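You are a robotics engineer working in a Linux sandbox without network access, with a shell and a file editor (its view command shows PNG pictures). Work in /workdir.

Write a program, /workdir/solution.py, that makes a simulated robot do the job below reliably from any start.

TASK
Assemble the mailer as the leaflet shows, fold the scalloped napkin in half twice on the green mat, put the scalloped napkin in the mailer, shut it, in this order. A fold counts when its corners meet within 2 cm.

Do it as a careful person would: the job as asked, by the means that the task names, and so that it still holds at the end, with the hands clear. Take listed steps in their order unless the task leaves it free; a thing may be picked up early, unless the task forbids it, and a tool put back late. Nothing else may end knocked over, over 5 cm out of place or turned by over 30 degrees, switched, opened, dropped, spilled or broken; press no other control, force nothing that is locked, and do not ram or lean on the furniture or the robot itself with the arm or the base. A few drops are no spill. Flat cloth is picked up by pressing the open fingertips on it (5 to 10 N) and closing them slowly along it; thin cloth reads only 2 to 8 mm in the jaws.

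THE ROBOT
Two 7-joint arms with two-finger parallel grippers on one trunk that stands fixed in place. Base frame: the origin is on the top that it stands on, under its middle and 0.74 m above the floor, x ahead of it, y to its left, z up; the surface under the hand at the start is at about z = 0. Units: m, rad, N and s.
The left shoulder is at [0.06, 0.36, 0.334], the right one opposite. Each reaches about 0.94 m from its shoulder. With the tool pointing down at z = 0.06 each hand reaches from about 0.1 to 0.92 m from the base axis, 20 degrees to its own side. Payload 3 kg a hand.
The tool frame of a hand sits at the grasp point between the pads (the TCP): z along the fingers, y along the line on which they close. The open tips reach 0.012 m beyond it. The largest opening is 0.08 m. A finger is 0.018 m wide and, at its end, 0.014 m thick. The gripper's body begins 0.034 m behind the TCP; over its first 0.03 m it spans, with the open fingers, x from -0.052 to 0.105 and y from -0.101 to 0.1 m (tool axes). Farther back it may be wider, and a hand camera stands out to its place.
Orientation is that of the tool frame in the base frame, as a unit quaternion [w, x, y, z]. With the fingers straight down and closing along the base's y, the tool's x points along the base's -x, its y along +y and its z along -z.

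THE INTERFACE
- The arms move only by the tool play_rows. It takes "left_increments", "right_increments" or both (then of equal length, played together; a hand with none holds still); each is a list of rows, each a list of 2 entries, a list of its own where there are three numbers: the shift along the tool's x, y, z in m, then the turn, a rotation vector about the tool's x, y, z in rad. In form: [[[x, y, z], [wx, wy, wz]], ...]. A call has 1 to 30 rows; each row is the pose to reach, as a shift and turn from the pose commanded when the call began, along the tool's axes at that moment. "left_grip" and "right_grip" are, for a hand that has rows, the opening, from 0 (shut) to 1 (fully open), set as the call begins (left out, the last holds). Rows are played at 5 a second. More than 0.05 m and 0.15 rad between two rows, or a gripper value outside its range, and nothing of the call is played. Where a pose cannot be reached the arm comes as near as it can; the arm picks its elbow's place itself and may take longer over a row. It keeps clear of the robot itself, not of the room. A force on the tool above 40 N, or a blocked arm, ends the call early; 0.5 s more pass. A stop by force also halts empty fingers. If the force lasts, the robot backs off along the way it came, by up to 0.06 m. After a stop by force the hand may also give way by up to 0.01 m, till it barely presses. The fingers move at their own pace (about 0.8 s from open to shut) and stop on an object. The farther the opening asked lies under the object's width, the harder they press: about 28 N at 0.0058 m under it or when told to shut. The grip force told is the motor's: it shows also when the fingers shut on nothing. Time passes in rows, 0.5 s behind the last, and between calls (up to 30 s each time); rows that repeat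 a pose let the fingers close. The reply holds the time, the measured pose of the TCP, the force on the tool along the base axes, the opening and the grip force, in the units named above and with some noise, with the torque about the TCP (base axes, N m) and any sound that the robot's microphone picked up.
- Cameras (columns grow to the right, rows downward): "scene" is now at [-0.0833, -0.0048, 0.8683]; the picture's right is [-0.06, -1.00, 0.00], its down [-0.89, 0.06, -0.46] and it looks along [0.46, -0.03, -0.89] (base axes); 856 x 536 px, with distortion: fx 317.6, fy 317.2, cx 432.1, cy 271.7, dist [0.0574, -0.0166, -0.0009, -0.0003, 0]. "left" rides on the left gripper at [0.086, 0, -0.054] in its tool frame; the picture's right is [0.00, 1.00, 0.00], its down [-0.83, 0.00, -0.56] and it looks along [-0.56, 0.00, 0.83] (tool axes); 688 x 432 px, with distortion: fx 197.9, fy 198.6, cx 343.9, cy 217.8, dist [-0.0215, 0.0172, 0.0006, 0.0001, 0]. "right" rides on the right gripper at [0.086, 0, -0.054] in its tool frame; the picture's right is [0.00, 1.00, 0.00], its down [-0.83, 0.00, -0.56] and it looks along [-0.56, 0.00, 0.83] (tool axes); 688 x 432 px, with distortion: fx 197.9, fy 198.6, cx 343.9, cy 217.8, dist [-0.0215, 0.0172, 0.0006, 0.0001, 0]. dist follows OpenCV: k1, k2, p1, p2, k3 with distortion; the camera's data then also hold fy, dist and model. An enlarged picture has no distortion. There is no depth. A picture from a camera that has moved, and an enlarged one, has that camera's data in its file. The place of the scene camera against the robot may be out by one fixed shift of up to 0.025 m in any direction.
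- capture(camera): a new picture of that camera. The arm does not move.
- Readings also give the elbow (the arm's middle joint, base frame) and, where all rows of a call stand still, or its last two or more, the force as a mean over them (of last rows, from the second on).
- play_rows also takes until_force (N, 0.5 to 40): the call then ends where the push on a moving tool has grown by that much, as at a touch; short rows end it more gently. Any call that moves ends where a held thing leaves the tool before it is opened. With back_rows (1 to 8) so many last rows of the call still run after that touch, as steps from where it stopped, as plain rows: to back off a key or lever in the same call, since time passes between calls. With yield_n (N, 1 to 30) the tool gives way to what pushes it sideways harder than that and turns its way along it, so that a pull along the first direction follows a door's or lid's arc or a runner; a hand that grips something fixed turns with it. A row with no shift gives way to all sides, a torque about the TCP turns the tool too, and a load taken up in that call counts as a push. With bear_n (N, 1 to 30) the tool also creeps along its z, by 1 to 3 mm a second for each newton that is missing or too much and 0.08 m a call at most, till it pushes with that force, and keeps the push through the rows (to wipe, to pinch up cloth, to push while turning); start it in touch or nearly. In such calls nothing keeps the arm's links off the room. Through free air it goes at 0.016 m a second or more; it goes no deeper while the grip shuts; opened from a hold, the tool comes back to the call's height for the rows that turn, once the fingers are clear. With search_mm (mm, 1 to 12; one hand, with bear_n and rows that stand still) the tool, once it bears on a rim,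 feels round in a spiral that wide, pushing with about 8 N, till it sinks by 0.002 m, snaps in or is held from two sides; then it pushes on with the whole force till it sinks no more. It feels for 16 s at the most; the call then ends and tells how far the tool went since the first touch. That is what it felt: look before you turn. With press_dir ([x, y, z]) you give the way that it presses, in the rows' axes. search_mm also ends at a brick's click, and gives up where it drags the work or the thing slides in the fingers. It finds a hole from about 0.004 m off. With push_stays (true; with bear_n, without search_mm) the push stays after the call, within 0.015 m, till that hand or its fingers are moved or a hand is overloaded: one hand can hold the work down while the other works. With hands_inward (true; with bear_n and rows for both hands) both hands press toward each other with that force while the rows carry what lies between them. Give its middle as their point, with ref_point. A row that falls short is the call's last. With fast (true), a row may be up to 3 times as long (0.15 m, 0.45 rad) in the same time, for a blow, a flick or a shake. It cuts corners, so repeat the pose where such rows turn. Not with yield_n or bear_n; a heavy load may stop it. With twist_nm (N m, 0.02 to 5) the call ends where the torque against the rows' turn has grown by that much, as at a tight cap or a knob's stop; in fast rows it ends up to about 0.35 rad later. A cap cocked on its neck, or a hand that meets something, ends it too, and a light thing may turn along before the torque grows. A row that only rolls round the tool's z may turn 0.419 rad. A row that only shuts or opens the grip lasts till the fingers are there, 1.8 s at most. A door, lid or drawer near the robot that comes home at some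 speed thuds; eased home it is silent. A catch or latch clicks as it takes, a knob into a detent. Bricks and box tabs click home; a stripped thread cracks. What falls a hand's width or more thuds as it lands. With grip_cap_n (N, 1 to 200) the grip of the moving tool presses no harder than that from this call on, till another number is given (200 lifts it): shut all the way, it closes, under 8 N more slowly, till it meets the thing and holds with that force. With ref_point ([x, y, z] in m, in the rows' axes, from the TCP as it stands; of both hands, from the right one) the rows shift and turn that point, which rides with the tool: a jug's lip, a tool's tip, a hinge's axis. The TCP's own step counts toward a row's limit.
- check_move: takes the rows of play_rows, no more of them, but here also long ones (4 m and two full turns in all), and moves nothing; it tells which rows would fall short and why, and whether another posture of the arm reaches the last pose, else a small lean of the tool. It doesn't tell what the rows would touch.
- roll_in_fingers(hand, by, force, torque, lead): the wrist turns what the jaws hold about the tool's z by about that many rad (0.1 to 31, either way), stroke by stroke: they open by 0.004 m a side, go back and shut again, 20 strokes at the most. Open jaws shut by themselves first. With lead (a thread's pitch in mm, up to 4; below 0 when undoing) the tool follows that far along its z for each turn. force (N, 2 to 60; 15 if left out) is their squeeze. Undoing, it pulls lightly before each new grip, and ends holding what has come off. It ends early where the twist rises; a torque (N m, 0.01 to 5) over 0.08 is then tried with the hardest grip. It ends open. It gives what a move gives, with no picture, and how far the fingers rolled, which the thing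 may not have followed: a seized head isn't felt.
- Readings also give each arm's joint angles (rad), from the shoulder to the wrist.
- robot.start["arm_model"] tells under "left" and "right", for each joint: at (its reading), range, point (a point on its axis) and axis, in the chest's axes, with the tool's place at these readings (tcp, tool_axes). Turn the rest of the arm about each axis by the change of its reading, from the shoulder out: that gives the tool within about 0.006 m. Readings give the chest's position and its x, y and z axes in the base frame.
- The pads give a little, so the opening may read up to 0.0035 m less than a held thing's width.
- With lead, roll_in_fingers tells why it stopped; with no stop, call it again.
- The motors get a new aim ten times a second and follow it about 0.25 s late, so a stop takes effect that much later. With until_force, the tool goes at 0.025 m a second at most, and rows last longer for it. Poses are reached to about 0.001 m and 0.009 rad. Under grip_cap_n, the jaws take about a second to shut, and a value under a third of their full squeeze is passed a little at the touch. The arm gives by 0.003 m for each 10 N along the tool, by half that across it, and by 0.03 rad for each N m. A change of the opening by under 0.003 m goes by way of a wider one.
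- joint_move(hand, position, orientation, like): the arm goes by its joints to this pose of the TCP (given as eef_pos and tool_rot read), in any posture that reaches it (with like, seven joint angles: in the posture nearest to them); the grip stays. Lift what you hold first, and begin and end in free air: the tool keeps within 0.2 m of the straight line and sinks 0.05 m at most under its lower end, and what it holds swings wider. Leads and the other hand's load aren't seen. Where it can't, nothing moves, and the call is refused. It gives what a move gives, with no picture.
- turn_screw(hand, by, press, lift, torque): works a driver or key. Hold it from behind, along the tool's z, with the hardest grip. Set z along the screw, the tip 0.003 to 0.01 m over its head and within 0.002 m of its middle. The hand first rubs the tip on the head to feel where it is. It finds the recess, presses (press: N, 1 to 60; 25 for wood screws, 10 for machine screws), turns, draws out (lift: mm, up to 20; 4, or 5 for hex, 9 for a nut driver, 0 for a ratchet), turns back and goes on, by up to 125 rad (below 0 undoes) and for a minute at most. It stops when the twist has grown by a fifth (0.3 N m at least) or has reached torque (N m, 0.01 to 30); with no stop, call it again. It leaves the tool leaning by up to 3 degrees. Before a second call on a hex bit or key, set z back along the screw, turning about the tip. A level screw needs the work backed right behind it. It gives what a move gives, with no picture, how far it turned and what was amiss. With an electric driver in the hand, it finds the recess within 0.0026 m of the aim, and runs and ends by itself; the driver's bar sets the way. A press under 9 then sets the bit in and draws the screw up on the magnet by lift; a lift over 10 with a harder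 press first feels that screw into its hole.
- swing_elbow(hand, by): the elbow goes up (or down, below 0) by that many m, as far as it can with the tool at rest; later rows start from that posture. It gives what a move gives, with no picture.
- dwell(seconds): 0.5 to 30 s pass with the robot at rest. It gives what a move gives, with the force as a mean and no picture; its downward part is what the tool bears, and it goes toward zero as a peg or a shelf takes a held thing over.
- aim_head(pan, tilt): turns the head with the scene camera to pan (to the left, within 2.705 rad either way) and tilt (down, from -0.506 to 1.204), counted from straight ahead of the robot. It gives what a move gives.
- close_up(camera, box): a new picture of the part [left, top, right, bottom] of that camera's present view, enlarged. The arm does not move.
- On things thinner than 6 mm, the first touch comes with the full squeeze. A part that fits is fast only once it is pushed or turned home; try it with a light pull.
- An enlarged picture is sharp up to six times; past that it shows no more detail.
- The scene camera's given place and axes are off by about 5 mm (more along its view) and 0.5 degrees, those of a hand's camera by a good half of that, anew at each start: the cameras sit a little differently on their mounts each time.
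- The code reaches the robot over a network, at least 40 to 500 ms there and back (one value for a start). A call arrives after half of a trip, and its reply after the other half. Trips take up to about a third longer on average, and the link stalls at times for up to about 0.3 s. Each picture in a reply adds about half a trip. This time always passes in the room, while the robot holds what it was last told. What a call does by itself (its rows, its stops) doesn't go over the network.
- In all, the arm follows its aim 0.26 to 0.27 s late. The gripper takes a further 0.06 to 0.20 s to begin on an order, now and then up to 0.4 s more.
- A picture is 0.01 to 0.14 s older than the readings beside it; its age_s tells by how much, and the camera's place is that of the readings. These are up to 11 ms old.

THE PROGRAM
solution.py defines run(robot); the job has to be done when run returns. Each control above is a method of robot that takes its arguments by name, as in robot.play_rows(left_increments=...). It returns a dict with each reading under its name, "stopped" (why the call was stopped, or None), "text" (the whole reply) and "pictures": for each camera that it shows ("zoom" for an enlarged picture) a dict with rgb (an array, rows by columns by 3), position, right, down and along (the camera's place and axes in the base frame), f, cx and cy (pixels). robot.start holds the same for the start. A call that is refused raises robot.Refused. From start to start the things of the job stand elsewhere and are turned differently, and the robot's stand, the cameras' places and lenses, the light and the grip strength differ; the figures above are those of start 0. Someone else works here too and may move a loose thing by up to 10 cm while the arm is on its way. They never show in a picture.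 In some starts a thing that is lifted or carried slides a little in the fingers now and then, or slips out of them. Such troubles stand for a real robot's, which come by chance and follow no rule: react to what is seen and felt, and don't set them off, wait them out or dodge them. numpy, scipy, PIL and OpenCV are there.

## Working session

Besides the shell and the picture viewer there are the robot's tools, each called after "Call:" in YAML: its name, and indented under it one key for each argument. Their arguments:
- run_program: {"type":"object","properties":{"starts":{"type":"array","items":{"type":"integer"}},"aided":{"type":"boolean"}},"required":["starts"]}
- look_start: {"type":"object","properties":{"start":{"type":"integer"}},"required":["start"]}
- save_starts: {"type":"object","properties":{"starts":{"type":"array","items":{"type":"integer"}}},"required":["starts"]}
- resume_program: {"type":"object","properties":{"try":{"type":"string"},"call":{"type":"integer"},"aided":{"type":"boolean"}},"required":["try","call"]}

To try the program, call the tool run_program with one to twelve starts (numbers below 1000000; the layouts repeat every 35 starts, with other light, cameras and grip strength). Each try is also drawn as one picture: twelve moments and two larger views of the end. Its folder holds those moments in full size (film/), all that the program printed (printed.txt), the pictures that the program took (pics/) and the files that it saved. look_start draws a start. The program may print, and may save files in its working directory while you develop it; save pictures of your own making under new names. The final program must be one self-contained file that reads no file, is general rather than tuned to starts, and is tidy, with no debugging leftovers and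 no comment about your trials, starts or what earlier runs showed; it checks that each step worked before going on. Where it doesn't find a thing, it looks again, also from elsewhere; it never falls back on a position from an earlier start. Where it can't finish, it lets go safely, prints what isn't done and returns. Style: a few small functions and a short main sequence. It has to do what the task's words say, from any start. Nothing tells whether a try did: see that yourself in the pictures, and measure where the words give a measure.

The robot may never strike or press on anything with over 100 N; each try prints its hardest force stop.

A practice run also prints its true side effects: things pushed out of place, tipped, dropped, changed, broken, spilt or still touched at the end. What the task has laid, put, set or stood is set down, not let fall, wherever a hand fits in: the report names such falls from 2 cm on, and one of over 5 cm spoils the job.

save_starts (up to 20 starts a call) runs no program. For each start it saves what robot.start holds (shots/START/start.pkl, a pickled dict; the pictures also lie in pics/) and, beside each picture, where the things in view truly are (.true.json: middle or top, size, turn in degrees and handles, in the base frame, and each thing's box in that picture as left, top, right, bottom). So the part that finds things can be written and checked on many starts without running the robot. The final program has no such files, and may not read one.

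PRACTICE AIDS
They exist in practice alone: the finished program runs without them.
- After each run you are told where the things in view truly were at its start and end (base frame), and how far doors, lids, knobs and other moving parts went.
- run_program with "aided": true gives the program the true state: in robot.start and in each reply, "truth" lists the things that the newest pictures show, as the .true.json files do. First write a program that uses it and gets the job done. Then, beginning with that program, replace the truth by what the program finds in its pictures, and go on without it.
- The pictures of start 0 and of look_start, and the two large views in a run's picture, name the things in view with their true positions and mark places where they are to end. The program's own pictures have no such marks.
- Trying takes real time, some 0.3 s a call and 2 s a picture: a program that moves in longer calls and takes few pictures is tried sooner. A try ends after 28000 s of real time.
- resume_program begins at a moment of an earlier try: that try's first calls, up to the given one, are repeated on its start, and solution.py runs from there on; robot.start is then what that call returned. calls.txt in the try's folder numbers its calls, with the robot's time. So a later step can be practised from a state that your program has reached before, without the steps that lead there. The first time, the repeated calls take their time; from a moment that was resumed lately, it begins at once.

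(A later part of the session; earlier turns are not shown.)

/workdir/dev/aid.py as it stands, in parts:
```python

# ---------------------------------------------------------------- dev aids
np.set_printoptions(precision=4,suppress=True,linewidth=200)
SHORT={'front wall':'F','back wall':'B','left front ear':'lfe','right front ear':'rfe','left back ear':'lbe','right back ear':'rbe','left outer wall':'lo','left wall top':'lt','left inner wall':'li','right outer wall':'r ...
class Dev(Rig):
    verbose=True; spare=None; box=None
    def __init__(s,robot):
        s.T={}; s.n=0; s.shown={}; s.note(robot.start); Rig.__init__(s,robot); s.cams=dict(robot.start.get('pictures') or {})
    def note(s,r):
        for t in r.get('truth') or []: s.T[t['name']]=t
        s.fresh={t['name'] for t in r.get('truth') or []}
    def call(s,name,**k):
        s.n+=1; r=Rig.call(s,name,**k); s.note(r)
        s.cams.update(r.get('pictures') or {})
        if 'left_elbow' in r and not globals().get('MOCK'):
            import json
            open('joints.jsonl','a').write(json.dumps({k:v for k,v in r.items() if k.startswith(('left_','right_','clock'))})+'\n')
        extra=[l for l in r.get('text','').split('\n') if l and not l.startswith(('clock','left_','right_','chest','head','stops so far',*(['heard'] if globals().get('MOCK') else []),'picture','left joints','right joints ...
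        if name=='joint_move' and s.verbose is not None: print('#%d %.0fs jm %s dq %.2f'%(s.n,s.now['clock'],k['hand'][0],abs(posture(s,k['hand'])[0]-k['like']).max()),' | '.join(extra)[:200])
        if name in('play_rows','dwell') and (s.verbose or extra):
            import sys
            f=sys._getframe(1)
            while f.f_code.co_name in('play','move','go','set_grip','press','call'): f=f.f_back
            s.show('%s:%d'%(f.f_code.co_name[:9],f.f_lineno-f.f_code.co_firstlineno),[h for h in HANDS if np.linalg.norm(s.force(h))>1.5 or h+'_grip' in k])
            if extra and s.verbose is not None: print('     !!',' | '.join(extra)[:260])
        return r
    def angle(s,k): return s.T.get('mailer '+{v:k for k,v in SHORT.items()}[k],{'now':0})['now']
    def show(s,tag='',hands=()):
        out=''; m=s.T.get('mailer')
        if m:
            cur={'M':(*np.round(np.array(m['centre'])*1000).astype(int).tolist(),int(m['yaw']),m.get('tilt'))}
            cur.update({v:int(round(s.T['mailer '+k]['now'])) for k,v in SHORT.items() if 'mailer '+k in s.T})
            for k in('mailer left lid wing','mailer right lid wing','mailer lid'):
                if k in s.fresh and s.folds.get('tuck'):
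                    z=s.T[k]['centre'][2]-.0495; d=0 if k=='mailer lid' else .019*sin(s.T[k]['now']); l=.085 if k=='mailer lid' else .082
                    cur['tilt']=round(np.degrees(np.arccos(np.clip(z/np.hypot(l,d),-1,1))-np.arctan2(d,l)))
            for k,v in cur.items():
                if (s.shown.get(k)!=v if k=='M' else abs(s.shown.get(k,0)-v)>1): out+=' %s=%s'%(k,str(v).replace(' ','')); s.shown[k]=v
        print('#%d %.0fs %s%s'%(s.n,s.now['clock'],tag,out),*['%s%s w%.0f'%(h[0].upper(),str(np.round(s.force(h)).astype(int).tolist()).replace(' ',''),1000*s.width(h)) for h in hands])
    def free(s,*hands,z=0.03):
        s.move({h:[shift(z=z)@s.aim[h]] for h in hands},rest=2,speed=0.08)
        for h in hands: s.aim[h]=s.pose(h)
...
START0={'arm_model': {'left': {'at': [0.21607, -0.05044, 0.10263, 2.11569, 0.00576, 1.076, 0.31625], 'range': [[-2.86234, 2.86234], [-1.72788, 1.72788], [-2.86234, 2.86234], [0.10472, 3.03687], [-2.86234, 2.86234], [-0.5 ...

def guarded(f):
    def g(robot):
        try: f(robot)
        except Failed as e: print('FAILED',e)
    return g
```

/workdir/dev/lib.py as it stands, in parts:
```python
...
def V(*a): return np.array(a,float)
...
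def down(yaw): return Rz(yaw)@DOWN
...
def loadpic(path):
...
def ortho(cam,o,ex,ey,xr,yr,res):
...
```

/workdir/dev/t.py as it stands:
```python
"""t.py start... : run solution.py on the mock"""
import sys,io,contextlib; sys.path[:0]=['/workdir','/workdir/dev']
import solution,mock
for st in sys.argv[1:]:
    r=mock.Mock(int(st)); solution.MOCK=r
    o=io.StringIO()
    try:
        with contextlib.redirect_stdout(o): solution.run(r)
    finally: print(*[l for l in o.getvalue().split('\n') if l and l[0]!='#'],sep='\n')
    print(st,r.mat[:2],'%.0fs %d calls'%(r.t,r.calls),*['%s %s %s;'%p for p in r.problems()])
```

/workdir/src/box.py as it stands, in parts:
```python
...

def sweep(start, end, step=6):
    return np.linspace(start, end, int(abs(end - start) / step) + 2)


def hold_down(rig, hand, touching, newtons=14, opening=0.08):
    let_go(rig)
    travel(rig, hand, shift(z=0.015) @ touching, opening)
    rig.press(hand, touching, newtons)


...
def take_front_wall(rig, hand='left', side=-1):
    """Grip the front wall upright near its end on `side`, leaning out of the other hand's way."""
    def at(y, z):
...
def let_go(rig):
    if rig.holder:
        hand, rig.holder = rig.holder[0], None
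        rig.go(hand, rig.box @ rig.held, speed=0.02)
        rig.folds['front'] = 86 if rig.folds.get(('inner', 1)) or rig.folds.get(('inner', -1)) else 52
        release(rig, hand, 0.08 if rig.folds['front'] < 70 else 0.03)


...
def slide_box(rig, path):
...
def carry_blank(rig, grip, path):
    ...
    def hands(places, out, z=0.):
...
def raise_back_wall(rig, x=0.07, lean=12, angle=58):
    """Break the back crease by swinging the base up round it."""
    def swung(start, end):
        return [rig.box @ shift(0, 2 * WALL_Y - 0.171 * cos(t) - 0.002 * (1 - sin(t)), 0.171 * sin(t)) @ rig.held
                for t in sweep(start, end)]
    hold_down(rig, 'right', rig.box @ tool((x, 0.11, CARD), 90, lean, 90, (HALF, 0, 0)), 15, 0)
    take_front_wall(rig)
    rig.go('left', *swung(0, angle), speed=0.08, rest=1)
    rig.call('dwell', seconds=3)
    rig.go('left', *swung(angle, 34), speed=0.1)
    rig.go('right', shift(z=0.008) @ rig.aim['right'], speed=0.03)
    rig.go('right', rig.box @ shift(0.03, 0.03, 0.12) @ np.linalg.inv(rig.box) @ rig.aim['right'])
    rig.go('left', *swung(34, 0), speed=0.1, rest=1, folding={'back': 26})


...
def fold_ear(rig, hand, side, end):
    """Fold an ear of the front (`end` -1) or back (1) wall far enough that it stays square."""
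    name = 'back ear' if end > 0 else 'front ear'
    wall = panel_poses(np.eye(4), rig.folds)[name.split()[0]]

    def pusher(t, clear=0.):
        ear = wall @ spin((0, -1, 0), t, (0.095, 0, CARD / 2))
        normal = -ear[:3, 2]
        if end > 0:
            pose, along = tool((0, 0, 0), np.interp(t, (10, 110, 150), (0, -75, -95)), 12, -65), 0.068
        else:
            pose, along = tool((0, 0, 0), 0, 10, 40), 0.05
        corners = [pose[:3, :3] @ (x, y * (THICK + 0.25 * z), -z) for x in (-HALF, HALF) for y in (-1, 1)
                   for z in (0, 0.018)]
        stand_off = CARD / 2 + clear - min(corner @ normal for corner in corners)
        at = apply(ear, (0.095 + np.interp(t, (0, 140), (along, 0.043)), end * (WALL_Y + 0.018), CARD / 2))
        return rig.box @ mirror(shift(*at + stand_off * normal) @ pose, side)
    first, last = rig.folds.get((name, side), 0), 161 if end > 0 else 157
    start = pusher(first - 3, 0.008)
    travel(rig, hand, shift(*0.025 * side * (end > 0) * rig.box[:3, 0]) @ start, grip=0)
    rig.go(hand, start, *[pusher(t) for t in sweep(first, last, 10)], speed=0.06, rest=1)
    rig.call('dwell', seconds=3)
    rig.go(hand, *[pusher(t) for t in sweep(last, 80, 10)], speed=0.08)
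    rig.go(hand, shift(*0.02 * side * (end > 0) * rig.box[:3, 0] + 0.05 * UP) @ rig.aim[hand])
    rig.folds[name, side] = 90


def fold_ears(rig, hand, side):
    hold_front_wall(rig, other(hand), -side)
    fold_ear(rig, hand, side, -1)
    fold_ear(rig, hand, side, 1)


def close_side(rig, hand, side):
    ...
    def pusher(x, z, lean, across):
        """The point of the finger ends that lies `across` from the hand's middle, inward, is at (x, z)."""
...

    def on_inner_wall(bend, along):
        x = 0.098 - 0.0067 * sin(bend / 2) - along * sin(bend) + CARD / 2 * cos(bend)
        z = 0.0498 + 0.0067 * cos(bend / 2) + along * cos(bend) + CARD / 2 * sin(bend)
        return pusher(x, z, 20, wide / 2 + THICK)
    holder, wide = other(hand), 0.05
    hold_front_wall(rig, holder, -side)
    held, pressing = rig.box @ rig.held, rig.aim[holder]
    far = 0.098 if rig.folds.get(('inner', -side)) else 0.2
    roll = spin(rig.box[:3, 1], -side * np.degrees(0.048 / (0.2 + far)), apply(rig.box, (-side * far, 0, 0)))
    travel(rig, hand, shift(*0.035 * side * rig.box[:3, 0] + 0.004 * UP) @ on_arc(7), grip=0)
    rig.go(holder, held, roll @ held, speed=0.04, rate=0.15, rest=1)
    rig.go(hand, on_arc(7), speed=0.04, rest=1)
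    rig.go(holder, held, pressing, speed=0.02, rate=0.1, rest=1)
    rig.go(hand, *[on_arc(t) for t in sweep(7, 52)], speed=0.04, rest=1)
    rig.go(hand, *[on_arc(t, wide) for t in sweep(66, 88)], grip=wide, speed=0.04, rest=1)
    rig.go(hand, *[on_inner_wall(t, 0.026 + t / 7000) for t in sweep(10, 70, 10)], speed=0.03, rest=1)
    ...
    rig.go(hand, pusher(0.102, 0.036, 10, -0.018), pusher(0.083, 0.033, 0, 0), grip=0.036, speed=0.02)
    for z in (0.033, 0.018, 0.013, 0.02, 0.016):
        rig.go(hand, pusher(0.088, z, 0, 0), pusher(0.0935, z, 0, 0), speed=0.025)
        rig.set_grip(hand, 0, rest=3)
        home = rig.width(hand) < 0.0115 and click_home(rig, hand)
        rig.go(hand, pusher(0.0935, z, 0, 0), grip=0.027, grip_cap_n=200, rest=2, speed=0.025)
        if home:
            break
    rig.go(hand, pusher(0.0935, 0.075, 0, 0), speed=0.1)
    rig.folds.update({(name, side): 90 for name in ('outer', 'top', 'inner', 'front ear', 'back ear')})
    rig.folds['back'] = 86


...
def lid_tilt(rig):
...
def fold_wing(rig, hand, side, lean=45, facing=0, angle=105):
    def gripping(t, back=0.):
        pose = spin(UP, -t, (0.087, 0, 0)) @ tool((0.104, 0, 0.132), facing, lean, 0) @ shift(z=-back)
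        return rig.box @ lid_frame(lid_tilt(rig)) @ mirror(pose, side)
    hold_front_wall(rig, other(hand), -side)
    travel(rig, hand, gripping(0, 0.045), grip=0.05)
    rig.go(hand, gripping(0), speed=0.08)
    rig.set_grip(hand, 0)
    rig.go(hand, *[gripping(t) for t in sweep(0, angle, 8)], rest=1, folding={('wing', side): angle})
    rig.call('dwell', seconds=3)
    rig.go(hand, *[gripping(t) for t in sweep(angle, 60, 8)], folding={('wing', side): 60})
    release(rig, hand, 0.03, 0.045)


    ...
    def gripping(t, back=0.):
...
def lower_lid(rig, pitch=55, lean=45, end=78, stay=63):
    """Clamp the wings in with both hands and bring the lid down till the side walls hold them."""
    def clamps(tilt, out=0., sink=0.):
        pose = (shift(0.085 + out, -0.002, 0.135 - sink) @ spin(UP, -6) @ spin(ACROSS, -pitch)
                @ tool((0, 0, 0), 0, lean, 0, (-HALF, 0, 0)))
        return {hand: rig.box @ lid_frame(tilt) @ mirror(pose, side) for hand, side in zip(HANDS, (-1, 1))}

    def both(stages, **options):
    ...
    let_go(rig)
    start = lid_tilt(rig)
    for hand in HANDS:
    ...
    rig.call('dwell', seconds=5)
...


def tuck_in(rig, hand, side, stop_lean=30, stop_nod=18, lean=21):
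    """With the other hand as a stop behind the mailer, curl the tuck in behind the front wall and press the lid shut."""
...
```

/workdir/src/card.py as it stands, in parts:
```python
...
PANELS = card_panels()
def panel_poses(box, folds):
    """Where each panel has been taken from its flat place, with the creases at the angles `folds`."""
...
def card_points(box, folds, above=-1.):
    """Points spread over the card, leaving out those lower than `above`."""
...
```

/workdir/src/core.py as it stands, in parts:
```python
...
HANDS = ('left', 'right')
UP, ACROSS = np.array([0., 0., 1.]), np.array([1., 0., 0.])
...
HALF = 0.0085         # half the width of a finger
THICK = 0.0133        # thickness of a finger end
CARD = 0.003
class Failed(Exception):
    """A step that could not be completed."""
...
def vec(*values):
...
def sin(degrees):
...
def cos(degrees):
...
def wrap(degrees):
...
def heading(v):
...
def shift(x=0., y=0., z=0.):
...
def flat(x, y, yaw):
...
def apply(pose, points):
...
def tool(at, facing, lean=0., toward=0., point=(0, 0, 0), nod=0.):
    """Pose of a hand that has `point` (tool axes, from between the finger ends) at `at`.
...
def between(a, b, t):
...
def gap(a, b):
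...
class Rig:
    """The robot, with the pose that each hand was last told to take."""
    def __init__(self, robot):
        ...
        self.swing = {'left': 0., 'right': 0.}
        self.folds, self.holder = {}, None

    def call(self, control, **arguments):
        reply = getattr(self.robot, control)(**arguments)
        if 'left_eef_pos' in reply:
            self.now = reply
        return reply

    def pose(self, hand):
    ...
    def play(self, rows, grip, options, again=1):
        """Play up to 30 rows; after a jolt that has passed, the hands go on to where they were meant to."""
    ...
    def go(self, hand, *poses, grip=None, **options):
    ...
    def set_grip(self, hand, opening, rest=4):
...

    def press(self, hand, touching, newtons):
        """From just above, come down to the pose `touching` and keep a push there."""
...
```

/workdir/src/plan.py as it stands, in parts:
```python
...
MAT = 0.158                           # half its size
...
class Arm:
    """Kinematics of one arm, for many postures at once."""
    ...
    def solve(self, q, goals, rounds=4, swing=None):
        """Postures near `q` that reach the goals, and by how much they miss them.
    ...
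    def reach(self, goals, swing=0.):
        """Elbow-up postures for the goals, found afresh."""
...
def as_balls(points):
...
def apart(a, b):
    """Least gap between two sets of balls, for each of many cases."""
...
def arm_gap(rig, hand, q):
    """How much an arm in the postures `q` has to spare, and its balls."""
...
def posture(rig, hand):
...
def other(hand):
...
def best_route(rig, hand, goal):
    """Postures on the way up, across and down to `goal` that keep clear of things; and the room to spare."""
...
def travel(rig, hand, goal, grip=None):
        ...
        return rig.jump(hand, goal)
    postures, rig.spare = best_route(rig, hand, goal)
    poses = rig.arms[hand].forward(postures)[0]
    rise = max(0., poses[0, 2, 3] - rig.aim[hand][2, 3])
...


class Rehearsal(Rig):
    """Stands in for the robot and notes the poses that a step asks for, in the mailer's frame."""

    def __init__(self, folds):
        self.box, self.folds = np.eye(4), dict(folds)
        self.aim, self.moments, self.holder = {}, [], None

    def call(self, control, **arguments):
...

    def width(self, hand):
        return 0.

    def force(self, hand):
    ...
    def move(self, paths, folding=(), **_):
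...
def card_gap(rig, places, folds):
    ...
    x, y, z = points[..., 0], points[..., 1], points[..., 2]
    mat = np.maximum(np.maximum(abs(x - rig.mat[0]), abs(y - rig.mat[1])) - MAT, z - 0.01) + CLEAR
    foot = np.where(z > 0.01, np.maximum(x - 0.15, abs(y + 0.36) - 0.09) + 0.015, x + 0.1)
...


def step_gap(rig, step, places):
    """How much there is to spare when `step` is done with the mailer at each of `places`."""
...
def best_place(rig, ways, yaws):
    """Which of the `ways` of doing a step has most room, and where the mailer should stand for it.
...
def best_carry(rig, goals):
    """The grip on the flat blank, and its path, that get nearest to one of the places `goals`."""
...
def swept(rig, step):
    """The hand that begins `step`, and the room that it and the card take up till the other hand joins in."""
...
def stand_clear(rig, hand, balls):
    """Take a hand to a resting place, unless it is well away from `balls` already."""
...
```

```bash
cd /workdir; python3 - <<'E'
import sys; sys.path.insert(0,'dev')
from lib import *
import json
out=[]
for s in (12,3):
    cam=loadpic(f'shots/{s}/pics/000_scene.png'); T={t['name']:t for t in json.load(open(f'shots/{s}/pics/000_scene.true.json'))['things']}
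    m=np.array(T['green mat']['top']); m[2]=.004
    im=ortho(cam,m,V(0,-1,0),V(1,0,0),(-.18,.18),(-.18,.18),.0005).copy()
    for c in T['scalloped napkin']['own_corners']: cv2.circle(im,(int((-(c[1]-m[1])+.18)/.0005),int((.18-(c[0]-m[0]))/.0005)),3,(255,255,0),-1)
    out.append(im)
cv2.imwrite('/tmp/a.png',np.hstack(out)[:,:,::-1])
E
```

```text
(no output)
```

View /tmp/a.png

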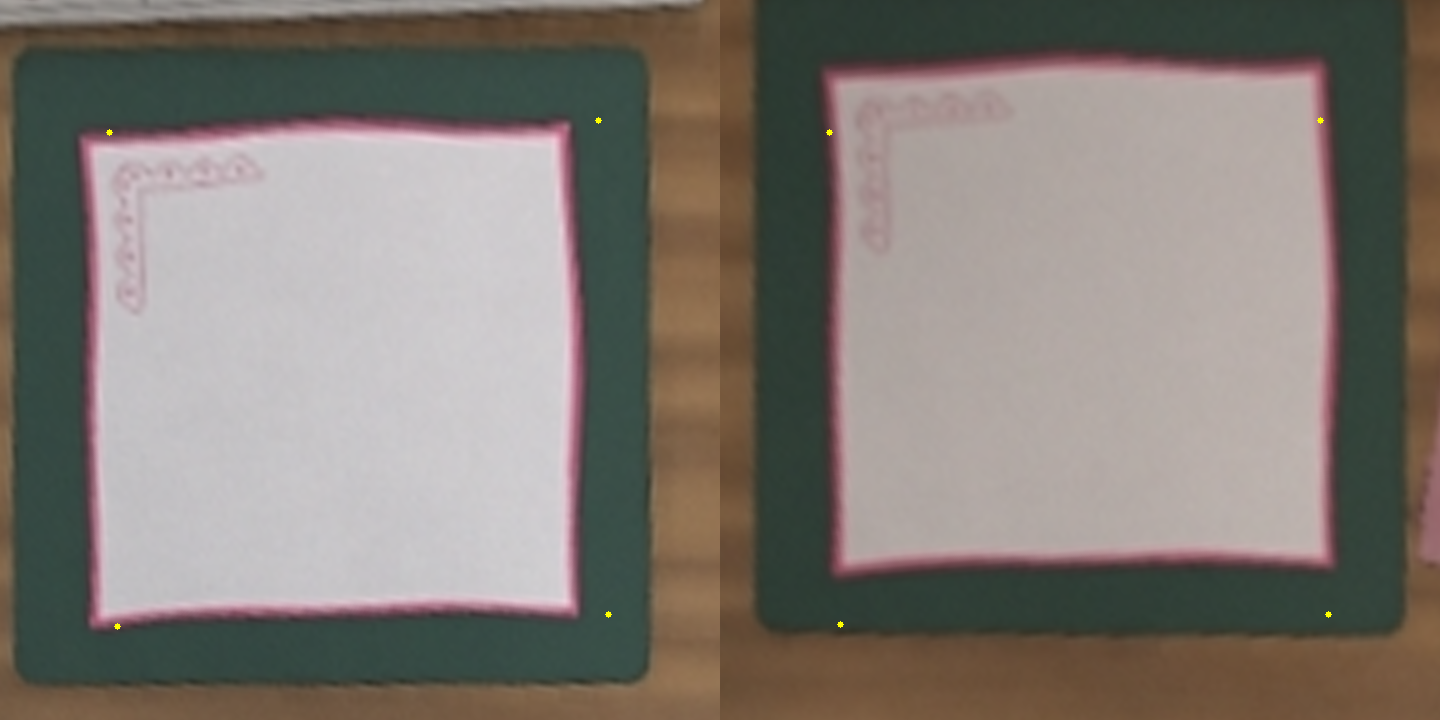

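```bash
cd /workdir; cat > src/napkin.py <<'E'


# ---------------------------------------------------------------- the napkin

CLOTH = 0.004         # height of its top on the mat
QUARTER = 0.1225      # side of the napkin when folded twice


def pinch(rig, hand, spot, opening, firm=True):
    """Press the open fingers on the cloth at `spot` and close them along it."""
    for attempt in range(5):
        rig.go(hand, shift(z=0.004) @ spot, shift(z=0.0005) @ spot, speed=0.05, grip=opening, rest=1)
        try:
            if firm and attempt < 2:
                for grip in ({}, {hand: 0.001}):
                    rig.play({hand: [rig.aim[hand]] * 4}, grip, {'bear_n': 6}, again=0)
                rig.go(hand, shift(z=0.003) @ spot, rest=1)
            else:
                rig.play({hand: [shift(z=z / 1000) @ spot for z in (-2, -2, -2, 3, 8)]}, {hand: 0.001}, {}, again=0)
        except Failed:
            pass
        rig.go(hand, shift(z=0.008) @ spot, rest=1)
        if 0.0013 < rig.width(hand) < 0.0045:
            return
    raise Failed('the napkin could not be pinched')


def lay(rig, spots, way, length, opening=0.014):
    """Let hanging cloth down along `way` from where the hands end, at `spots`, and leave it."""
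    rig.move({hand: [shift(*(length + 0.01) * (1 - sin(t)) * way + ((length - 0.003) * cos(t) + 0.003) * UP) @ spot
                     for t in range(0, 91, 15)] for hand, spot in spots.items()}, speed=0.06, rest=1)
    rig.move({hand: [shift(*0.003 * UP - opening / 2 * way) @ rig.aim[hand]] for hand in spots},
             grip=dict.fromkeys(spots, opening), rest=3)
    rig.move({hand: [shift(z=0.05) @ rig.aim[hand]] for hand in spots}, speed=0.06)


def fold_by_ridge(rig, napkin, opening=0.028, length=0.105):
    """Lift the open napkin by its middle line, so that the halves hang together, and lay it down."""
    spots = {hand: napkin @ tool((0, 0.085 * side, CLOTH), 90 * side, nod=15, point=(HALF, 0, 0))
             for hand, side in (('right', -1), ('left', 1))}
    for hand, spot in spots.items():
        travel(rig, hand, shift(z=0.02) @ spot, opening)
    for hand, spot in spots.items():
        pinch(rig, hand, spot, opening, hand == 'right')
    far = napkin[:3, 0]
    rig.move({hand: [shift(*out * far + z * UP) @ spot
                     for out, z in ((0, 0.03), (0.3 * length, 0.8 * length), (length + 0.01, length + 0.03))]
              for hand, spot in spots.items()}, speed=0.1, rest=4)
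    lay(rig, spots, far, length)


def fold_over(rig, start, end, inset=0.055, opening=0.044, short=0.04):
    """Take the left end of the halved napkin over, so that its corners at `start` meet those at `end`."""
    span = np.linalg.norm(end - start)
    frame = flat(*start[:2], heading(end - start)) @ shift(y=-inset)

    def hand(along, z, lean=0):
        return frame @ tool((along, 0, z + THICK * sin(lean)), 270, lean, 0)
    travel(rig, 'right', hand(0.009, 0.024), opening)
    pinch(rig, 'right', hand(0.009, CLOTH), opening)
    rig.go('right', *[hand(0.009 + t * (span - short - 0.009), CLOTH * (1 + t) + z, lean) for t, z, lean in (
        (0, .009, 0), (.06, .027, 0), (.25, .052, 4), (.5, .06, 12), (.75, .045, 20), (.92, .018, 20), (1, 0, 20))],
        speed=0.08, rest=1)
    rig.go('right', hand(span - short + 0.01, 0.013), grip=0.04, rest=2)
    rig.go('right', *[hand(span - short + by, z) for by, z in ((.055, .013), *[(.06, .0055)] * 3, (.06, .013))],
           speed=0.04)
    rig.go('right', shift(z=0.03) @ rig.aim['right'], speed=0.06)


def pick_napkin(rig, quarter, opening=0.044):
    """Lift the folded napkin by its second fold; `quarter` has its origin at the loose corners."""
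    spot = quarter @ tool((-0.055, 0.11, CLOTH), 180)
    travel(rig, 'right', shift(z=0.02) @ spot, opening)
    pinch(rig, 'right', spot, opening)
    rig.go('right', shift(*0.15 * UP - 0.1 * quarter[:3, 1]) @ spot, speed=0.1, rest=2)


def lay_in_box(rig, side, nod=8, length=0.095):
    spot = rig.box @ tool((-0.052 * side, -0.008, 0.012), 270, nod=nod)
    way = side * rig.box[:3, 0]
    travel(rig, 'right', shift(*(length + 0.01) * way + 0.19 * UP) @ spot)
    lay(rig, {'right': spot}, way, length - 0.006)
    rig.go('right', shift(*0.06 * UP - 0.04 * rig.box[:3, 1]) @ rig.aim['right'])
E
cat > src/main.py <<'E'


# ---------------------------------------------------------------- the job

def approach(rig, step):
    """Bring the first hand of `step` over its place and look; tells whether the mailer is still where it was."""
    trial = Rehearsal(rig.folds)
    step(trial)
    if trial.holder and trial.holder == rig.holder:
        return True
    if rig.holder:
        let_go(rig)
    hand, balls = swept(rig, step)
    stand_clear(rig, other(hand), balls)
    before, first = rig.box, trial.moments[0][1]
    travel(rig, hand, before @ shift(z=max(0., 0.14 - first[2, 3])) @ first)
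    look(rig)
    return np.dot(gap(before, rig.box), (1, 0.15)) < 0.025


def move_box(rig, grip, path):
    def sliding(rig):
        take_front_wall(rig, *grip)
        slide_box(rig, [rig.box @ place for place in relative])
    relative = [np.linalg.inv(rig.box) @ place for place in path]
    if approach(rig, sliding):
        stand_clear(rig, other(grip[0]), np.concatenate([swept(rig, sliding)[1]] + [
            as_balls(card_points(between(a, b, t), rig.folds, 0.06))
            for a, b in zip([rig.box] + path, path) for t in (0.33, 0.67, 1)]))
        take_front_wall(rig, *grip)
        slide_box(rig, path)
        look(rig)


def make_room(rig, ways, yaws):
    """Slide the mailer to where one of the `ways` of doing a step has room, and return that way."""
    for _ in range(3):
        way, grip, path = best_place(rig, ways, yaws)
        if not grip:
            break
        move_box(rig, grip, path)
    return way


def place_blank(rig, ways, yaws):
    """The same for the flat blank, which takes both hands."""
    places = np.array([flat(x, rig.mat[1] - y, yaw) for x in np.arange(0.3, 0.5, 0.03)
                       for y in np.arange(0.32, 0.48, 0.03) for yaw in yaws])
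    spare = np.max([step_gap(rig, way, places) for way in ways], 0)
    places, enough = places[spare >= min(spare.max() - 0.01, 0.035)], min(spare.max() - 0.02, 0.022)
    for _ in range(5):
        here = [step_gap(rig, way, rig.box[None])[0] for way in ways]
        if max(here) > enough:
            break
        order = np.argsort([np.dot(gap(rig.box, place), (1, 0.2)) for place in places])
        grip, path = best_carry(rig, places[order[[0, len(order) // 4, len(order) // 2]]])
        if approach(rig, lambda rig: carry_blank(rig, grip, [rig.box])):
            carry_blank(rig, grip, path)
            look(rig)
    return ways[np.argmax(here)]


def achieve(rig, what, done, step, yaws, *variants):
    """Do `step` until `done` is seen to hold."""
    ways = [lambda rig, variant=variant: step(rig, *variant) for variant in variants]
    tries = 0
    while not done(rig.folds):
        tries += 1
        if tries > ATTEMPTS:
            raise Failed(what)
        try:
            place = make_room if rig.folds['front'] > 30 else place_blank
            way = place(rig, ways, range(yaws[0], yaws[1] + 1, 10))
            if approach(rig, way):
                way(rig)
            else:
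                tries -= 0.7
        except Failed as trouble:
            print('%s: %s' % (what, trouble))
            back_off(rig)
        look(rig)


def back_off(rig):
    """Open the hands where they are and lift them."""
    rig.holder = None
    rig.move({hand: [shift(z=0.003) @ rig.aim[hand]] for hand in HANDS}, grip=dict.fromkeys(HANDS, 0.04), rest=4)
    rig.move({hand: [shift(z=max(0., 0.14 - rig.aim[hand][2, 3])) @ rig.aim[hand]] for hand in HANDS}, speed=0.08)


def assemble(rig):
    achieve(rig, 'raise the front wall', lambda f: f['front'] > 35, raise_front_wall, (150, 220), (180,), (0,))
    achieve(rig, 'raise the back wall', lambda f: f['back'] > 16, raise_back_wall, (180, 240), ())
    achieve(rig, 'stand the back wall up', lambda f: f['back'] > 66, crease_back_wall, (150, 230),
            *[('right', side, lean) for side in (1, -1) for lean in (0, 20)])
    for hand, side, yaws in (('right', 1, (220, 290)), ('left', -1, (270, 320))):
        for end, name in ((-1, 'front ear'), (1, 'back ear')):
            achieve(rig, 'fold the ears in', lambda f: f[name, side] > 82, fold_ear, yaws, (hand, side, end))
    for hand, side in (('left', -1), ('right', 1)):
        achieve(rig, 'close the side walls', lambda f: f['outer', side] > 80 and f['top', side] + f['inner', side] > 165,
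                close_side, (240, 310), (hand, side))
    for side, yaws in ((1, (270, 310)), (-1, (120, 170))):
        achieve(rig, 'fold the wings', lambda f: f['wing', side] > 45, fold_wing, yaws,
                ('right', side, 45), ('right', side, 38))
    achieve(rig, 'fold the tuck', lambda f: f['tuck'] > 45, fold_tuck, (120, 300),
            *[('right', side, 15, 180) for side in (1, -1)])


def shut_lid(rig, pitch, lean):
    lower_lid(rig, pitch, lean)
    tuck_in(rig, 'left', 1)
E
grep -n "crease_back_wall\|raise_back_wall" dev/f*.py | head; grep -h "==" runs/03[79]*/printed.txt runs/04[3468]*/printed.txt | cut -c1-200
```

```text
dev/f1.py:9:    raise_back_wall(r,box)
dev/f2.py:3:    r.do(raise_back_wall,(0.07,12),(0.07,22))
dev/f2.py:4:    r.do(crease_back_wall,('right',-1,15),('right',-1,25),('right',1,15),('right',-1,1))
== raise_back_wall (0.07, 12) spare [0.0317] None []
== crease_back_wall ('right', 1, 15) spare [-0.012   0.0337] {'hand': 'left', 'side': 1} [([0.49, -0.17], 160)]
== crease_front_wall ('left', 1, 0) spare [-0.017  0.045] {'hand': 'left', 'side': 1} [([0.46, -0.29], 210)]
== fold_ears ('right', 1) spare [-0.017  0.04 ] ('right', 1) [([0.52, -0.29], 240)]
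== fold_ears ('left', -1) spare [-0.0435  0.04  ] ('left', -1) [([0.46, -0.38], 260)]
== close_side ('right', 1) spare [-0.0357  0.036 ] ('right', 1) [([0.49, -0.2], 280)]
== fold_ears ('right', 1) spare [0.0442] None []
== close_side ('right', 1) spare [0.0352] None []
== fold_wing ('right', 1, 38) spare [-0.0068  0.04  ] ('left', -1) [([0.49, -0.26], 280)]
== fold_wing ('right', -1, 45) spare [-0.0862  0.04  ] ('left', -1) [([0.4, -0.23], 150)]
== fold_tuck ('left', 1) spare [0.0639] None []
== fold_tuck ('right', -1, 15, 180) spare [0.0283 0.04  ] ('left', 1) [([0.37, -0.23], 150)]
== shut_lid (65, 1) spare [-0.4091  0.0382] ('left', -1) [([0.34, -0.14], 280)]
```

```bash
cd /workdir; python3 - <<'E'
s=open('src/box.py').read()
s=s.replace("""opening=0.08):
    let_go(rig)
    travel(rig, hand, shift(z=0.015)""","""opening=0.08):
    travel(rig, hand, shift(z=0.015)""")
s=s.replace("""    hold_down(rig, 'right', rig.box @ tool((x, 0.11, CARD), 90, lean, 90, (HALF, 0, 0)), 15, 0)
    take_front_wall(rig)
""","""    take_front_wall(rig)
    hold_down(rig, 'right', rig.box @ tool((x, 0.11, CARD), 90, lean, 90, (HALF, 0, 0)), 15, 0)
""")
s=s.replace("""    let_go(rig)
    early = -0.01 if rig.folds['front'] < 70 else 0
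    travel(rig, hand, rig.box @ at(early, 0.065), grip=0.08 if early else 0.05)
    rig.go(hand, rig.box @ at(early, 0.018), speed=0.08)
    if early:
        rig.go(hand, rig.box @ at(0, 0.018), grip=0.06, speed=0.02)
        rig.go(hand, rig.aim[hand], grip=0.03, rest=1)
    rig.set_grip(hand, 0)
    rig.holder, rig.held, rig.folds['front'] = (hand, side), at(0, 0.018), 85
""","""    early, low = -0.01 * (rig.folds['front'] < 70), 0.032 if rig.packed else 0.018
    travel(rig, hand, rig.box @ at(early, 0.065), grip=0.08 if early else 0.03)
    rig.go(hand, rig.box @ at(early, low), speed=0.08)
    if early:
        rig.go(hand, rig.box @ at(0, low), grip=0.06, speed=0.02)
        rig.go(hand, rig.aim[hand], grip=0.03, rest=1)
    rig.grasp(hand, 'the front wall')
    rig.holder, rig.held, rig.folds['front'] = (hand, side), at(0, low), 85
""")
s=s.replace("""    rig.go(hand, gripping(0), speed=0.08)
    rig.set_grip(hand, 0)
""","""    rig.go(hand, gripping(0), speed=0.08)
    rig.grasp(hand, 'a flap of the lid')
""")
s=s.replace("""    fold_ear(rig, hand, side, -1)
    fold_ear(rig, hand, side, 1)
""","""    for end, name in ((-1, 'front ear'), (1, 'back ear')):
        if rig.folds[name, side] < SQUARE:
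            fold_ear(rig, hand, side, end)
""")
s=s.replace("rig.folds.get((name, side), 0)","rig.folds[name, side]").replace("rig.folds.get(('inner', -side))","rig.folds['outer', -side] > 45")
s=s.replace("86 if rig.folds.get(('inner', 1)) or rig.folds.get(('inner', -1)) else 52","86 if max(rig.folds['outer', 1], rig.folds['outer', -1]) > 45 else 52")
s=s.replace("""    let_go(rig)
    start = lid_tilt(rig)""","""    start = lid_tilt(rig)""")
s=s.replace("""def sweep(""","""SQUARE = 82          # a fold counts as square from this angle on


def sweep(""",1)
s=s.replace("""    rig.go(hand, pusher(0.0935, 0.075, 0, 0), speed=0.1)
""","""    rig.go(hand, pusher(0.0935, 0.075, 0, 0), speed=0.1)
    if home:
        rig.clicked.add(side)
""")
open('src/box.py','w').write(s)
s=open('src/core.py').read()
s=s.replace("""        self.folds, self.holder = {}, None
""","""        self.box, self.folds = None, dict.fromkeys(PANELS, 0.)
        self.holder, self.clicked, self.packed, self.keep_off = None, set(), False, 0.
""")
s=s.replace("""        reply = getattr(self.robot, control)(**arguments)
""","""        try:
            reply = getattr(self.robot, control)(**arguments)
        except self.robot.Refused as refusal:
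            raise Failed('%s was refused: %s' % (control, refusal))
""")
s=s.replace('''    def press(self''','''    def grasp(self, hand, what):
        self.set_grip(hand, 0)
        if not 0.001 < self.width(hand) < 0.008:
            raise Failed('the %s hand did not get hold of %s' % (hand, what))

    def press(self''')
open('src/core.py','w').write(s)
s=open('src/plan.py').read()
s=s.replace("""    def __init__(self, folds):
        self.box, self.folds = np.eye(4), dict(folds)
        self.aim, self.moments, self.holder = {}, [], None
""","""    def __init__(self, rig):
        self.box, self.folds, self.packed = np.eye(4), dict(rig.folds), rig.packed
        self.aim, self.moments, self.holder, self.clicked = {}, [], None, set()
""").replace("Rehearsal(rig.folds)","Rehearsal(rig)").replace("""    def width(self, hand):
        return 0.
""","""    def width(self, hand):
        return CARD
""").replace("- MAT, z - 0.01)","- MAT - rig.keep_off, z - 0.01)")
s=s.replace("""    postures, rig.spare = best_route(rig, hand, goal)
""","""    far, turn = gap(shift(z=goal[2, 3] - rig.aim[hand][2, 3]) @ rig.aim[hand], goal)
    if far < 0.03 and turn < 0.2:
        return rig.go(hand, shift(z=max(0., rig.aim[hand][2, 3] - goal[2, 3])) @ goal, goal, grip=grip, speed=0.12)
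    postures, rig.spare = best_route(rig, hand, goal)
""")
s+='''

def go_to_view(rig, hand, target, facings):
    """Take a hand to where its camera has a good view of `target`."""
    arm, neighbour = rig.arms[hand], rig.arms[other(hand)].balls(posture(rig, other(hand)))[0]
    offsets = np.array([(x, y, z) for x in (0, .07, .14, -.07) for y in (0, .1, -.1) for z in (.22, .3, .38)])
    poses = np.array([tool(vec(*target[:2], 0) + offset, facing) for facing in facings for offset in offsets])
    q, miss = arm.solve(arm.reach(poses), poses)
    room, balls = arm_gap(rig, hand, q)
    card = as_balls(card_points(rig.box, rig.folds, 0.02))
    room = np.min([room, apart(balls[:, 8:], card), apart(balls[:, 8:], neighbour), 0.04 - 20 * miss], 0)
    travel(rig, hand, poses[np.argmax(20 * room - np.tile(np.linalg.norm(offsets, axis=1), len(facings)))])
'''
open('src/plan.py','w').write(s)
s=open('src/main.py').read()
s=s.replace("Rehearsal(rig.folds)","Rehearsal(rig)")
s=s.replace("""            *[('right', side, lean) for side in (1, -1) for lean in (0, 20)])""","""            *[('right', side, lean) for side in (1, -1) for lean in (1, 18)])""")
s=s.replace("""        for end, name in ((-1, 'front ear'), (1, 'back ear')):
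            achieve(rig, 'fold the ears in', lambda f: f[name, side] > 82, fold_ear, yaws, (hand, side, end))
""","""        achieve(rig, 'fold the ears in', lambda f: min(f['front ear', side], f['back ear', side]) >= SQUARE,
                fold_ears, yaws, (hand, side))
""")
s=s.replace("lambda f: f['outer', side] > 80 and f['top', side] + f['inner', side] > 165,","lambda f: side in rig.clicked and f['outer', side] > 75,")
s=s[:s.index("def shut_lid")]+'''def shut_lid(rig, pitch, lean):
    if rig.folds['lid'] < 45:
        lower_lid(rig, pitch, lean)
        look(rig)
    if rig.folds['lid'] >= 45:
        tuck_in(rig, 'left', 1)


def rest(rig):
    """Both hands away from the mat and the mailer."""
    things = np.concatenate([as_balls(card_points(rig.box, rig.folds)),
                             [(*rig.mat + (x, y), z, 0.12) for x in (-.1, 0, .1) for y in (-.1, 0, .1) for z in (0, .2)]])
    for hand in HANDS:
        stand_clear(rig, hand, things)


def fold_and_pack(rig):
    rig.keep_off = 0.11
    way = make_room(rig, [lambda rig, side=side: lay_in_box(rig, side) for side in (1, -1)], range(140, 301, 10))
    rig.keep_off = 0.
    let_go(rig)
    rest(rig)
    look(rig)
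    fold_by_ridge(rig, see_open_napkin(rig))
    rest(rig)
    fold_over(rig, *see_halved_napkin(rig))
    rest(rig)
    pick_napkin(rig, see_folded_napkin(rig))
    way(rig)
    rig.packed = True
    look(rig)


def shut(rig):
    achieve(rig, 'shut the lid', lambda f: f['lid'] > 84, shut_lid, (260, 290), (62, 45), (55, 45), (55, 35))
    rest(rig)
'''
s=s.replace("""            place = make_room if rig.folds['front'] > 30 else place_blank
""","""            place = make_room if rig.folds['front'] > 30 else place_blank
""")
s=s.replace("""        if not grip:
            break""","""        if not grip or rig.folds['lid'] >= 45:
            break""")
s=s.replace("def approach(","ATTEMPTS = 3\n\n\ndef approach(",1)
open('src/main.py','w').write(s)
E
cat > dev/mk.sh <<'E'
#!/bin/bash
# usage: mk.sh file...  -> solution.py = sources + aid + files
cd /workdir; cat src/core.py src/card.py src/plan.py src/box.py src/napkin.py $(ls src/see.py 2>/dev/null) src/main.py dev/aid.py "$@" > solution.py
E
cp dev/aid.py dev/aid_old.py; python3 - <<'E'
s=open('/workdir/dev/aid_old.py').read()
start0=s[s.index('START0='):s.index('def guarded')]
open('/workdir/dev/aid.py','w').write('''

# ---------------------------------------------------------------- dev aids
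import pickle,sys
np.set_printoptions(precision=3,suppress=True,linewidth=200)
MOCK=None
NAME={'front':'front wall','back':'back wall','lid':'lid','tuck':'tuck flap'}
for _s,_n in((1,'right'),(-1,'left')):
    for _k,_v in(('front ear','front ear'),('back ear','back ear'),('outer','outer wall'),('top','wall top'),('inner','inner wall'),('wing','lid wing')): NAME[_k,_s]=_n+' '+_v
def short(k): return k[0].upper() if isinstance(k,str) else 'rl'[k[1]<0]+k[0][0]
def log(*a): open('log.txt','a').write(' '.join(map(str,a))+'\\n')
def caller():
    f=sys._getframe(2)
    while f.f_code.co_name in('play','move','go','set_grip','press','call','grasp','swing_to','travel'): f=f.f_back
    return '%s:%d'%(f.f_code.co_name,f.f_lineno-f.f_code.co_firstlineno)
class Dev(Rig):
    spare=None
    def __init__(s,robot):
        s.T={}; s.n=0; s.looks=0; s.shown={}; s.stops=[]; s.note(robot.start); Rig.__init__(s,robot); s.cams=dict(robot.start.get('pictures') or {})
        s.arms={h:Arm(robot.start if 'arm_model' in robot.start else START0,h) for h in HANDS}
    def note(s,r):
        for t in r.get('truth') or []: s.T[t['name']]=dict(t,n=s.n)
    def call(s,name,**k):
        s.n+=1; r=Rig.call(s,name,**k); s.note(r); s.cams.update(r.get('pictures') or {})
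        if MOCK: return r
        extra=[l for l in r.get('text','').split('\\n') if l and not l.startswith(('clock','left_','right_','chest','head','stops so far','picture','left joints','right joints'))]
        if r.get('stopped'): s.stops.append('#%d %s'%(s.n,caller()))
        if name not in('capture','close_up'):
            log('#%d %.0fs'%(s.n,s.now['clock']),caller(),s.changes(),*['%s%s w%.1f'%(h[0].upper(),str(np.round(s.force(h)).astype(int).tolist()).replace(' ',''),1000*s.width(h)) for h in HANDS if np.linalg.norm(s.force(h))>1.5 or h+'_grip' in k],' | '.join(extra)[:90])
        return r
    def changes(s):
        m=s.T.get('mailer'); out=''
        if m:
            cur={'M':(*np.round(np.array(m['centre'])*1000).astype(int).tolist(),int(m['yaw'])%360,m.get('tilt'))}
            cur.update({short(k):int(round(s.T['mailer '+v]['now'])) for k,v in NAME.items() if 'mailer '+v in s.T})
            for k,v in cur.items():
                if (s.shown.get(k)!=v if k=='M' else abs(s.shown.get(k,0)-v)>1): out+=' %s=%s'%(k,str(v).replace(' ','')); s.shown[k]=v
        return out
    def snap(s,c='scene'): return s.call('capture',camera=c)['pictures'][c]
    def zoom(s,points,c='scene'):
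        cam=s.cams.get(c) or s.snap(c)
        P=np.array(points)-cam['position']; z=P@cam['along']; x,y=P@cam['right']/z,P@cam['down']/z; g=1+.05*(x*x+y*y); u=np.c_[cam['cx']+cam['f']*x*g,cam['cy']+cam['f']*y*g]
        H,W=cam['rgb'].shape[:2]
        return s.call('close_up',camera=c,box=[int(x) for x in np.clip(np.r_[u.min(0)-22,u.max(0)+22],0,(W,H,W,H))])['pictures']['zoom']
    def true_state(s,since=-1):
        folds={k:s.T['mailer '+v]['now'] for k,v in NAME.items() if s.T.get('mailer '+v,{'n':-2})['n']>=since}
        m=s.T['mailer']; box=flat(*m['centre'][:2],m['yaw']); P=panel_poses(np.eye(4),{**s.folds,**folds}); A=[(0,0)]; B=[m['centre'][:2]]
        for k in folds:
            t=s.T['mailer '+NAME[k]]; par,cr,way,_=PANELS[k]
            if t['n']>=m['n'] and (par=='base' or k in(('top',1),('top',-1),('inner',1),('inner',-1),'lid','tuck') and abs(t['pivot'][2]-.002)<.0011): A.append(cr); B.append(t['pivot'][:2])
        A,B=np.array(A,float),np.array(B); a,b=A-A.mean(0),B-B.mean(0)
        if len(A)>2:
            yaw=m['yaw']+np.clip(wrap(np.degrees(np.arctan2((a[:,0]*b[:,1]-a[:,1]*b[:,0]).sum(),(a*b).sum()))-m['yaw']),-.5,.5); box=flat(*m['centre'][:2],yaw)
        return box,folds
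    def setup(s):
        if 'green mat' not in s.T or 'mailer leaflet' not in s.T or 'mailer' not in s.T: s.snap()
        s.mat=vec(*s.T['green mat']['top'][:2]); l=s.T.get('mailer leaflet',{'centre':[s.mat[0]+.265,s.mat[1]-.02]})['centre']; s.leaflet=(l[0]-.097,l[1]-.215)
        s.box,f=s.true_state(); s.folds.update(f)
        if MOCK:
            def extra(m,w,h,b):
                P=as_balls(card_points(s.box,s.folds,.06))
                if len(P) and not w.startswith(('slide_box','crease_back','raise_back')): m.log(w,h[0]+' card',apart(b[:13],P)+.01)
            MOCK.extra=extra
def aided_look(rig):
    if isinstance(rig,Rehearsal): return
    if MOCK: MOCK.t+=1.8; return
    n=rig.n+1; pics={'scene':rig.zoom(card_points(rig.box,rig.folds))}; pics.update({h:rig.snap(h) for h in HANDS})
    box,folds=rig.true_state(n)
    for p in pics.values(): p['rgb']=cv2.imencode('.jpg',p['rgb'],[1,96])[1]
    rig.looks+=1
    pickle.dump(dict(pics=pics,where=sys._getframe(1).f_code.co_name,step=getattr(rig,'step',''),n=n,now={k:v for k,v in rig.now.items() if k not in('pictures','truth')},guess=(rig.box,dict(rig.folds)),truth=(box,folds),T=rig.T,holder=rig.holder,mat=rig.mat,
        arm={k:rig.robot.start.get(k,START0[k]) for k in START0}),open('look%03d.pkl'%rig.looks,'wb'))
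    far,turn=gap(rig.box,box); log('   look %d moved %.0fmm %.1fdeg'%(rig.looks,far*1000,np.degrees(turn)),rig.changes())
    rig.box=box; rig.folds.update(folds)
    if rig.holder:
        held=np.linalg.inv(box)@rig.aim[rig.holder[0]]; rig.held=shift(z=rig.held[2,3]-held[2,3])@held
look=aided_look
def corners(rig,tag):
    if MOCK: return np.array([(*rig.mat+p,0) for p in {'open':((-.13,.12),(-.13,-.12),(.12,-.12),(.12,.12)),'half':((.09,.12),(.09,-.12),(.09,-.12),(.09,.12))}.get(tag,[(.09,-.13)]*4)])
    pic=rig.zoom([(*rig.mat+(x,y),0) for x in(-.14,.14) for y in(-.14,.14)]); t=rig.T['scalloped napkin']; C=np.array(t['own_corners'])
    pic['rgb']=cv2.imencode('.jpg',pic['rgb'],[1,96])[1]; pickle.dump(dict(pic=pic,T=rig.T),open('nap_%s_%d.pkl'%(tag,rig.n),'wb'))
    if tag!='open': print('#%d'%rig.n,tag,str(np.round((C-[*rig.mat,0])*1000).astype(int).tolist()).replace(' ',''),'span %.0f'%(1000*np.linalg.norm(C[:,None]-C,axis=2).max()))
    return C
def see_open_napkin(rig):
    C=corners(rig,'open'); return flat(*rig.T['scalloped napkin']['centre'][:2],heading(C[2]+C[3]-C[0]-C[1]))
def see_halved_napkin(rig):
    C=corners(rig,'half'); return C[[0,3]].mean(0),C[[1,2]].mean(0)
def see_folded_napkin(rig):
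    C=corners(rig,'quarter'); return flat(*C[[1,2]].mean(0)[:2],0)
_travel=travel
def travel(rig,hand,goal,grip=None):
    rig.spare=1; _travel(rig,hand,goal,grip)
    if not isinstance(rig,Rehearsal) and rig.spare<0.012: (print if MOCK else log)('     route spare %s %.3f'%(hand,rig.spare),sys._getframe(1).f_code.co_name,goal[:3,3])
_best_place=best_place
def best_place(rig,ways,yaws):
    way,grip,path=_best_place(rig,ways,yaws); (print if MOCK else log)('==',rig.step,way.__defaults__[0],np.array(rig.spare),grip,[(*np.round(t[:2,3]-[0,rig.mat[1]],2).tolist(),round(heading(t[:,0])%360)) for t in path]); return way,grip,path
_achieve=achieve
def achieve(rig,what,done,step,yaws,*variants):
    rig.step=step.__name__; tries=[]
    def counted(r,*a):
        if not isinstance(r,Rehearsal): tries.append(r.n); log('-- %s%s at call %d'%(rig.step,a,r.n))
        return step(r,*a)
    try: _achieve(rig,what,done,counted,yaws,*variants)
    finally:
        if not MOCK: print(rig.step[:12]+str(tries).replace(' ',''),end=' ')
    rig.step='pack'
def guarded(f):
    def g(robot):
        r=Dev(robot); r.step=''
        try: f(r)
        except Failed as e: print('\\nFAILED',e)
        print('stops',*r.stops)
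    return g
'''+start0)
E
cat > dev/c1.py <<'E'
def survey(rig):
    rig.go('left',shift(-.04,0,.05)@rig.aim['left'])
    look(rig)
    target=apply(rig.box,(0,.03,0))
    for hand,sides in(('right',((260,240,280),(110,130,90))),('left',((200,180,220),(50,70,30)))):
        stand_clear(rig,other(hand),np.array([(*target[:2],z,.2) for z in(.1,.3,.5)]))
        for facings in sides:
            go_to_view(rig,hand,target,facings); look(rig)
@guarded
def run(r):
    r.setup(); survey(r); assemble(r); print(); fold_and_pack(r); corners(r,'packed'); shut(r); look(r); print(r.changes())
E
dev/mk.sh dev/c1.py; time python3 dev/t.py 12
```

```text
== raise_back_wall () [-0.076  0.04 ] ('left', -1) [(0.49, -0.44, 180)]
== raise_back_wall () [0.041] None []
== crease_back_wall ('right', 1, 18) [-0.079  0.04 ] ('right', 1) [(0.49, -0.32, 180)]
     route spare left -0.068 stand_clear [0.38  0.46  0.312]
== crease_back_wall ('right', 1, 18) [0.041] None []
== fold_ears ('right', 1) [-0.019  0.04 ] ('right', 1) [(0.52, -0.44, 250)]
== fold_ears ('right', 1) [0.037] None []
== fold_ears ('left', -1) [-0.041  0.04 ] ('left', -1) [(0.49, -0.53, 270)]
== fold_ears ('left', -1) [0.042] None []
== close_side ('left', -1) [0.018 0.028] ('right', 1) [(0.46, -0.5, 260)]
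== close_side ('left', -1) [0.028] None []
== close_side ('right', 1) [-0.046  0.035] ('right', 1) [(0.46, -0.41, 260)]
== close_side ('right', 1) [0.035] None []
== fold_wing ('right', 1, 38) [-0.019  0.04 ] ('left', -1) [(0.49, -0.41, 270)]
== fold_wing ('right', 1, 38) [0.053] None []
== fold_wing ('right', -1, 45) [-0.054  0.04 ] ('left', -1) [(0.43, -0.41, 140)]
== fold_wing ('right', -1, 45) [0.04] None []
== fold_tuck ('right', -1, 15, 180) [0.062] None []
== pack -1 [-0.022  0.04 ] ('left', 1) [(0.4, -0.41, 160)]
== pack -1 [0.043] None []
== shut_lid (62, 45) [-0.444  0.004] ('left', -1) [(0.4, -0.29, 280)]
== shut_lid (62, 45) [0.004] None []
     route spare right 0.004 lower_lid [ 0.52  -0.231  0.186]
 M=(408,-252,2,174,0)
stops
12 [0.37 0.18] 855s 348 calls travel:12 r backwall 0.004; travel:12 arms body/bulge 0.015; travel:13 r backwall 0.004; travel:13 arms body/bulge 0.015; travel:12 l backwall -0.092; travel:13 l leaflet 0.011; travel:10 l reach -0.141; travel:10 l backwall -0.005; travel:10 l leaflet -0.013; travel:5 l leaflet 0.011; raise_back_wall:7 l reach -0.01; raise_back_wall:9 l reach -0.082; raise_back_wall:9 l joint4 0.02; raise_back_wall:12 l reach -0.154; raise_back_wall:12 l joint4 0.02; raise_back_wall:12 l table -0.009; raise_back_wall:12 l leaflet 0.013; let_go:3 l reach -0.102; let_go:3 l joint4 0.02; let_go:3 l table -0.002; let_go:3 l leaflet 0.013; release:1 l reach -0.102; release:1 l joint4 0.02; release:1 l table -0.002; release:1 l leaflet 0.013; release:2 l reach -0.147; release:2 l joint4 0.02; release:2 l backwall 0.017; release:2 l table -0.004; release:2 l leaflet -0.009; travel:10 l joint4 0.02; fold_ear:20 arms wrist/bulge 0.016; fold_ear:22 arms wrist/bulge 0.016; close_side:27 arms bulge/j6 0.013; close_side:29 arms bulge/j6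 0.017; fold_wing:8 r joint7 0.022; fold_wing:10 r joint7 0.034; lay:2 r pole -0.023; lay:4 r pole -0.021; lay:6 r pole -0.018; lay_in_box:5 r pole 0.008; both:1 l leaflet 0.004; both:1 r backwall 0.005; both:1 l joint5 0.036; tuck_in:12 arms body/bulge 0.015;
real	0m55.626s
user	0m54.981s
sys	0m0.764s
```

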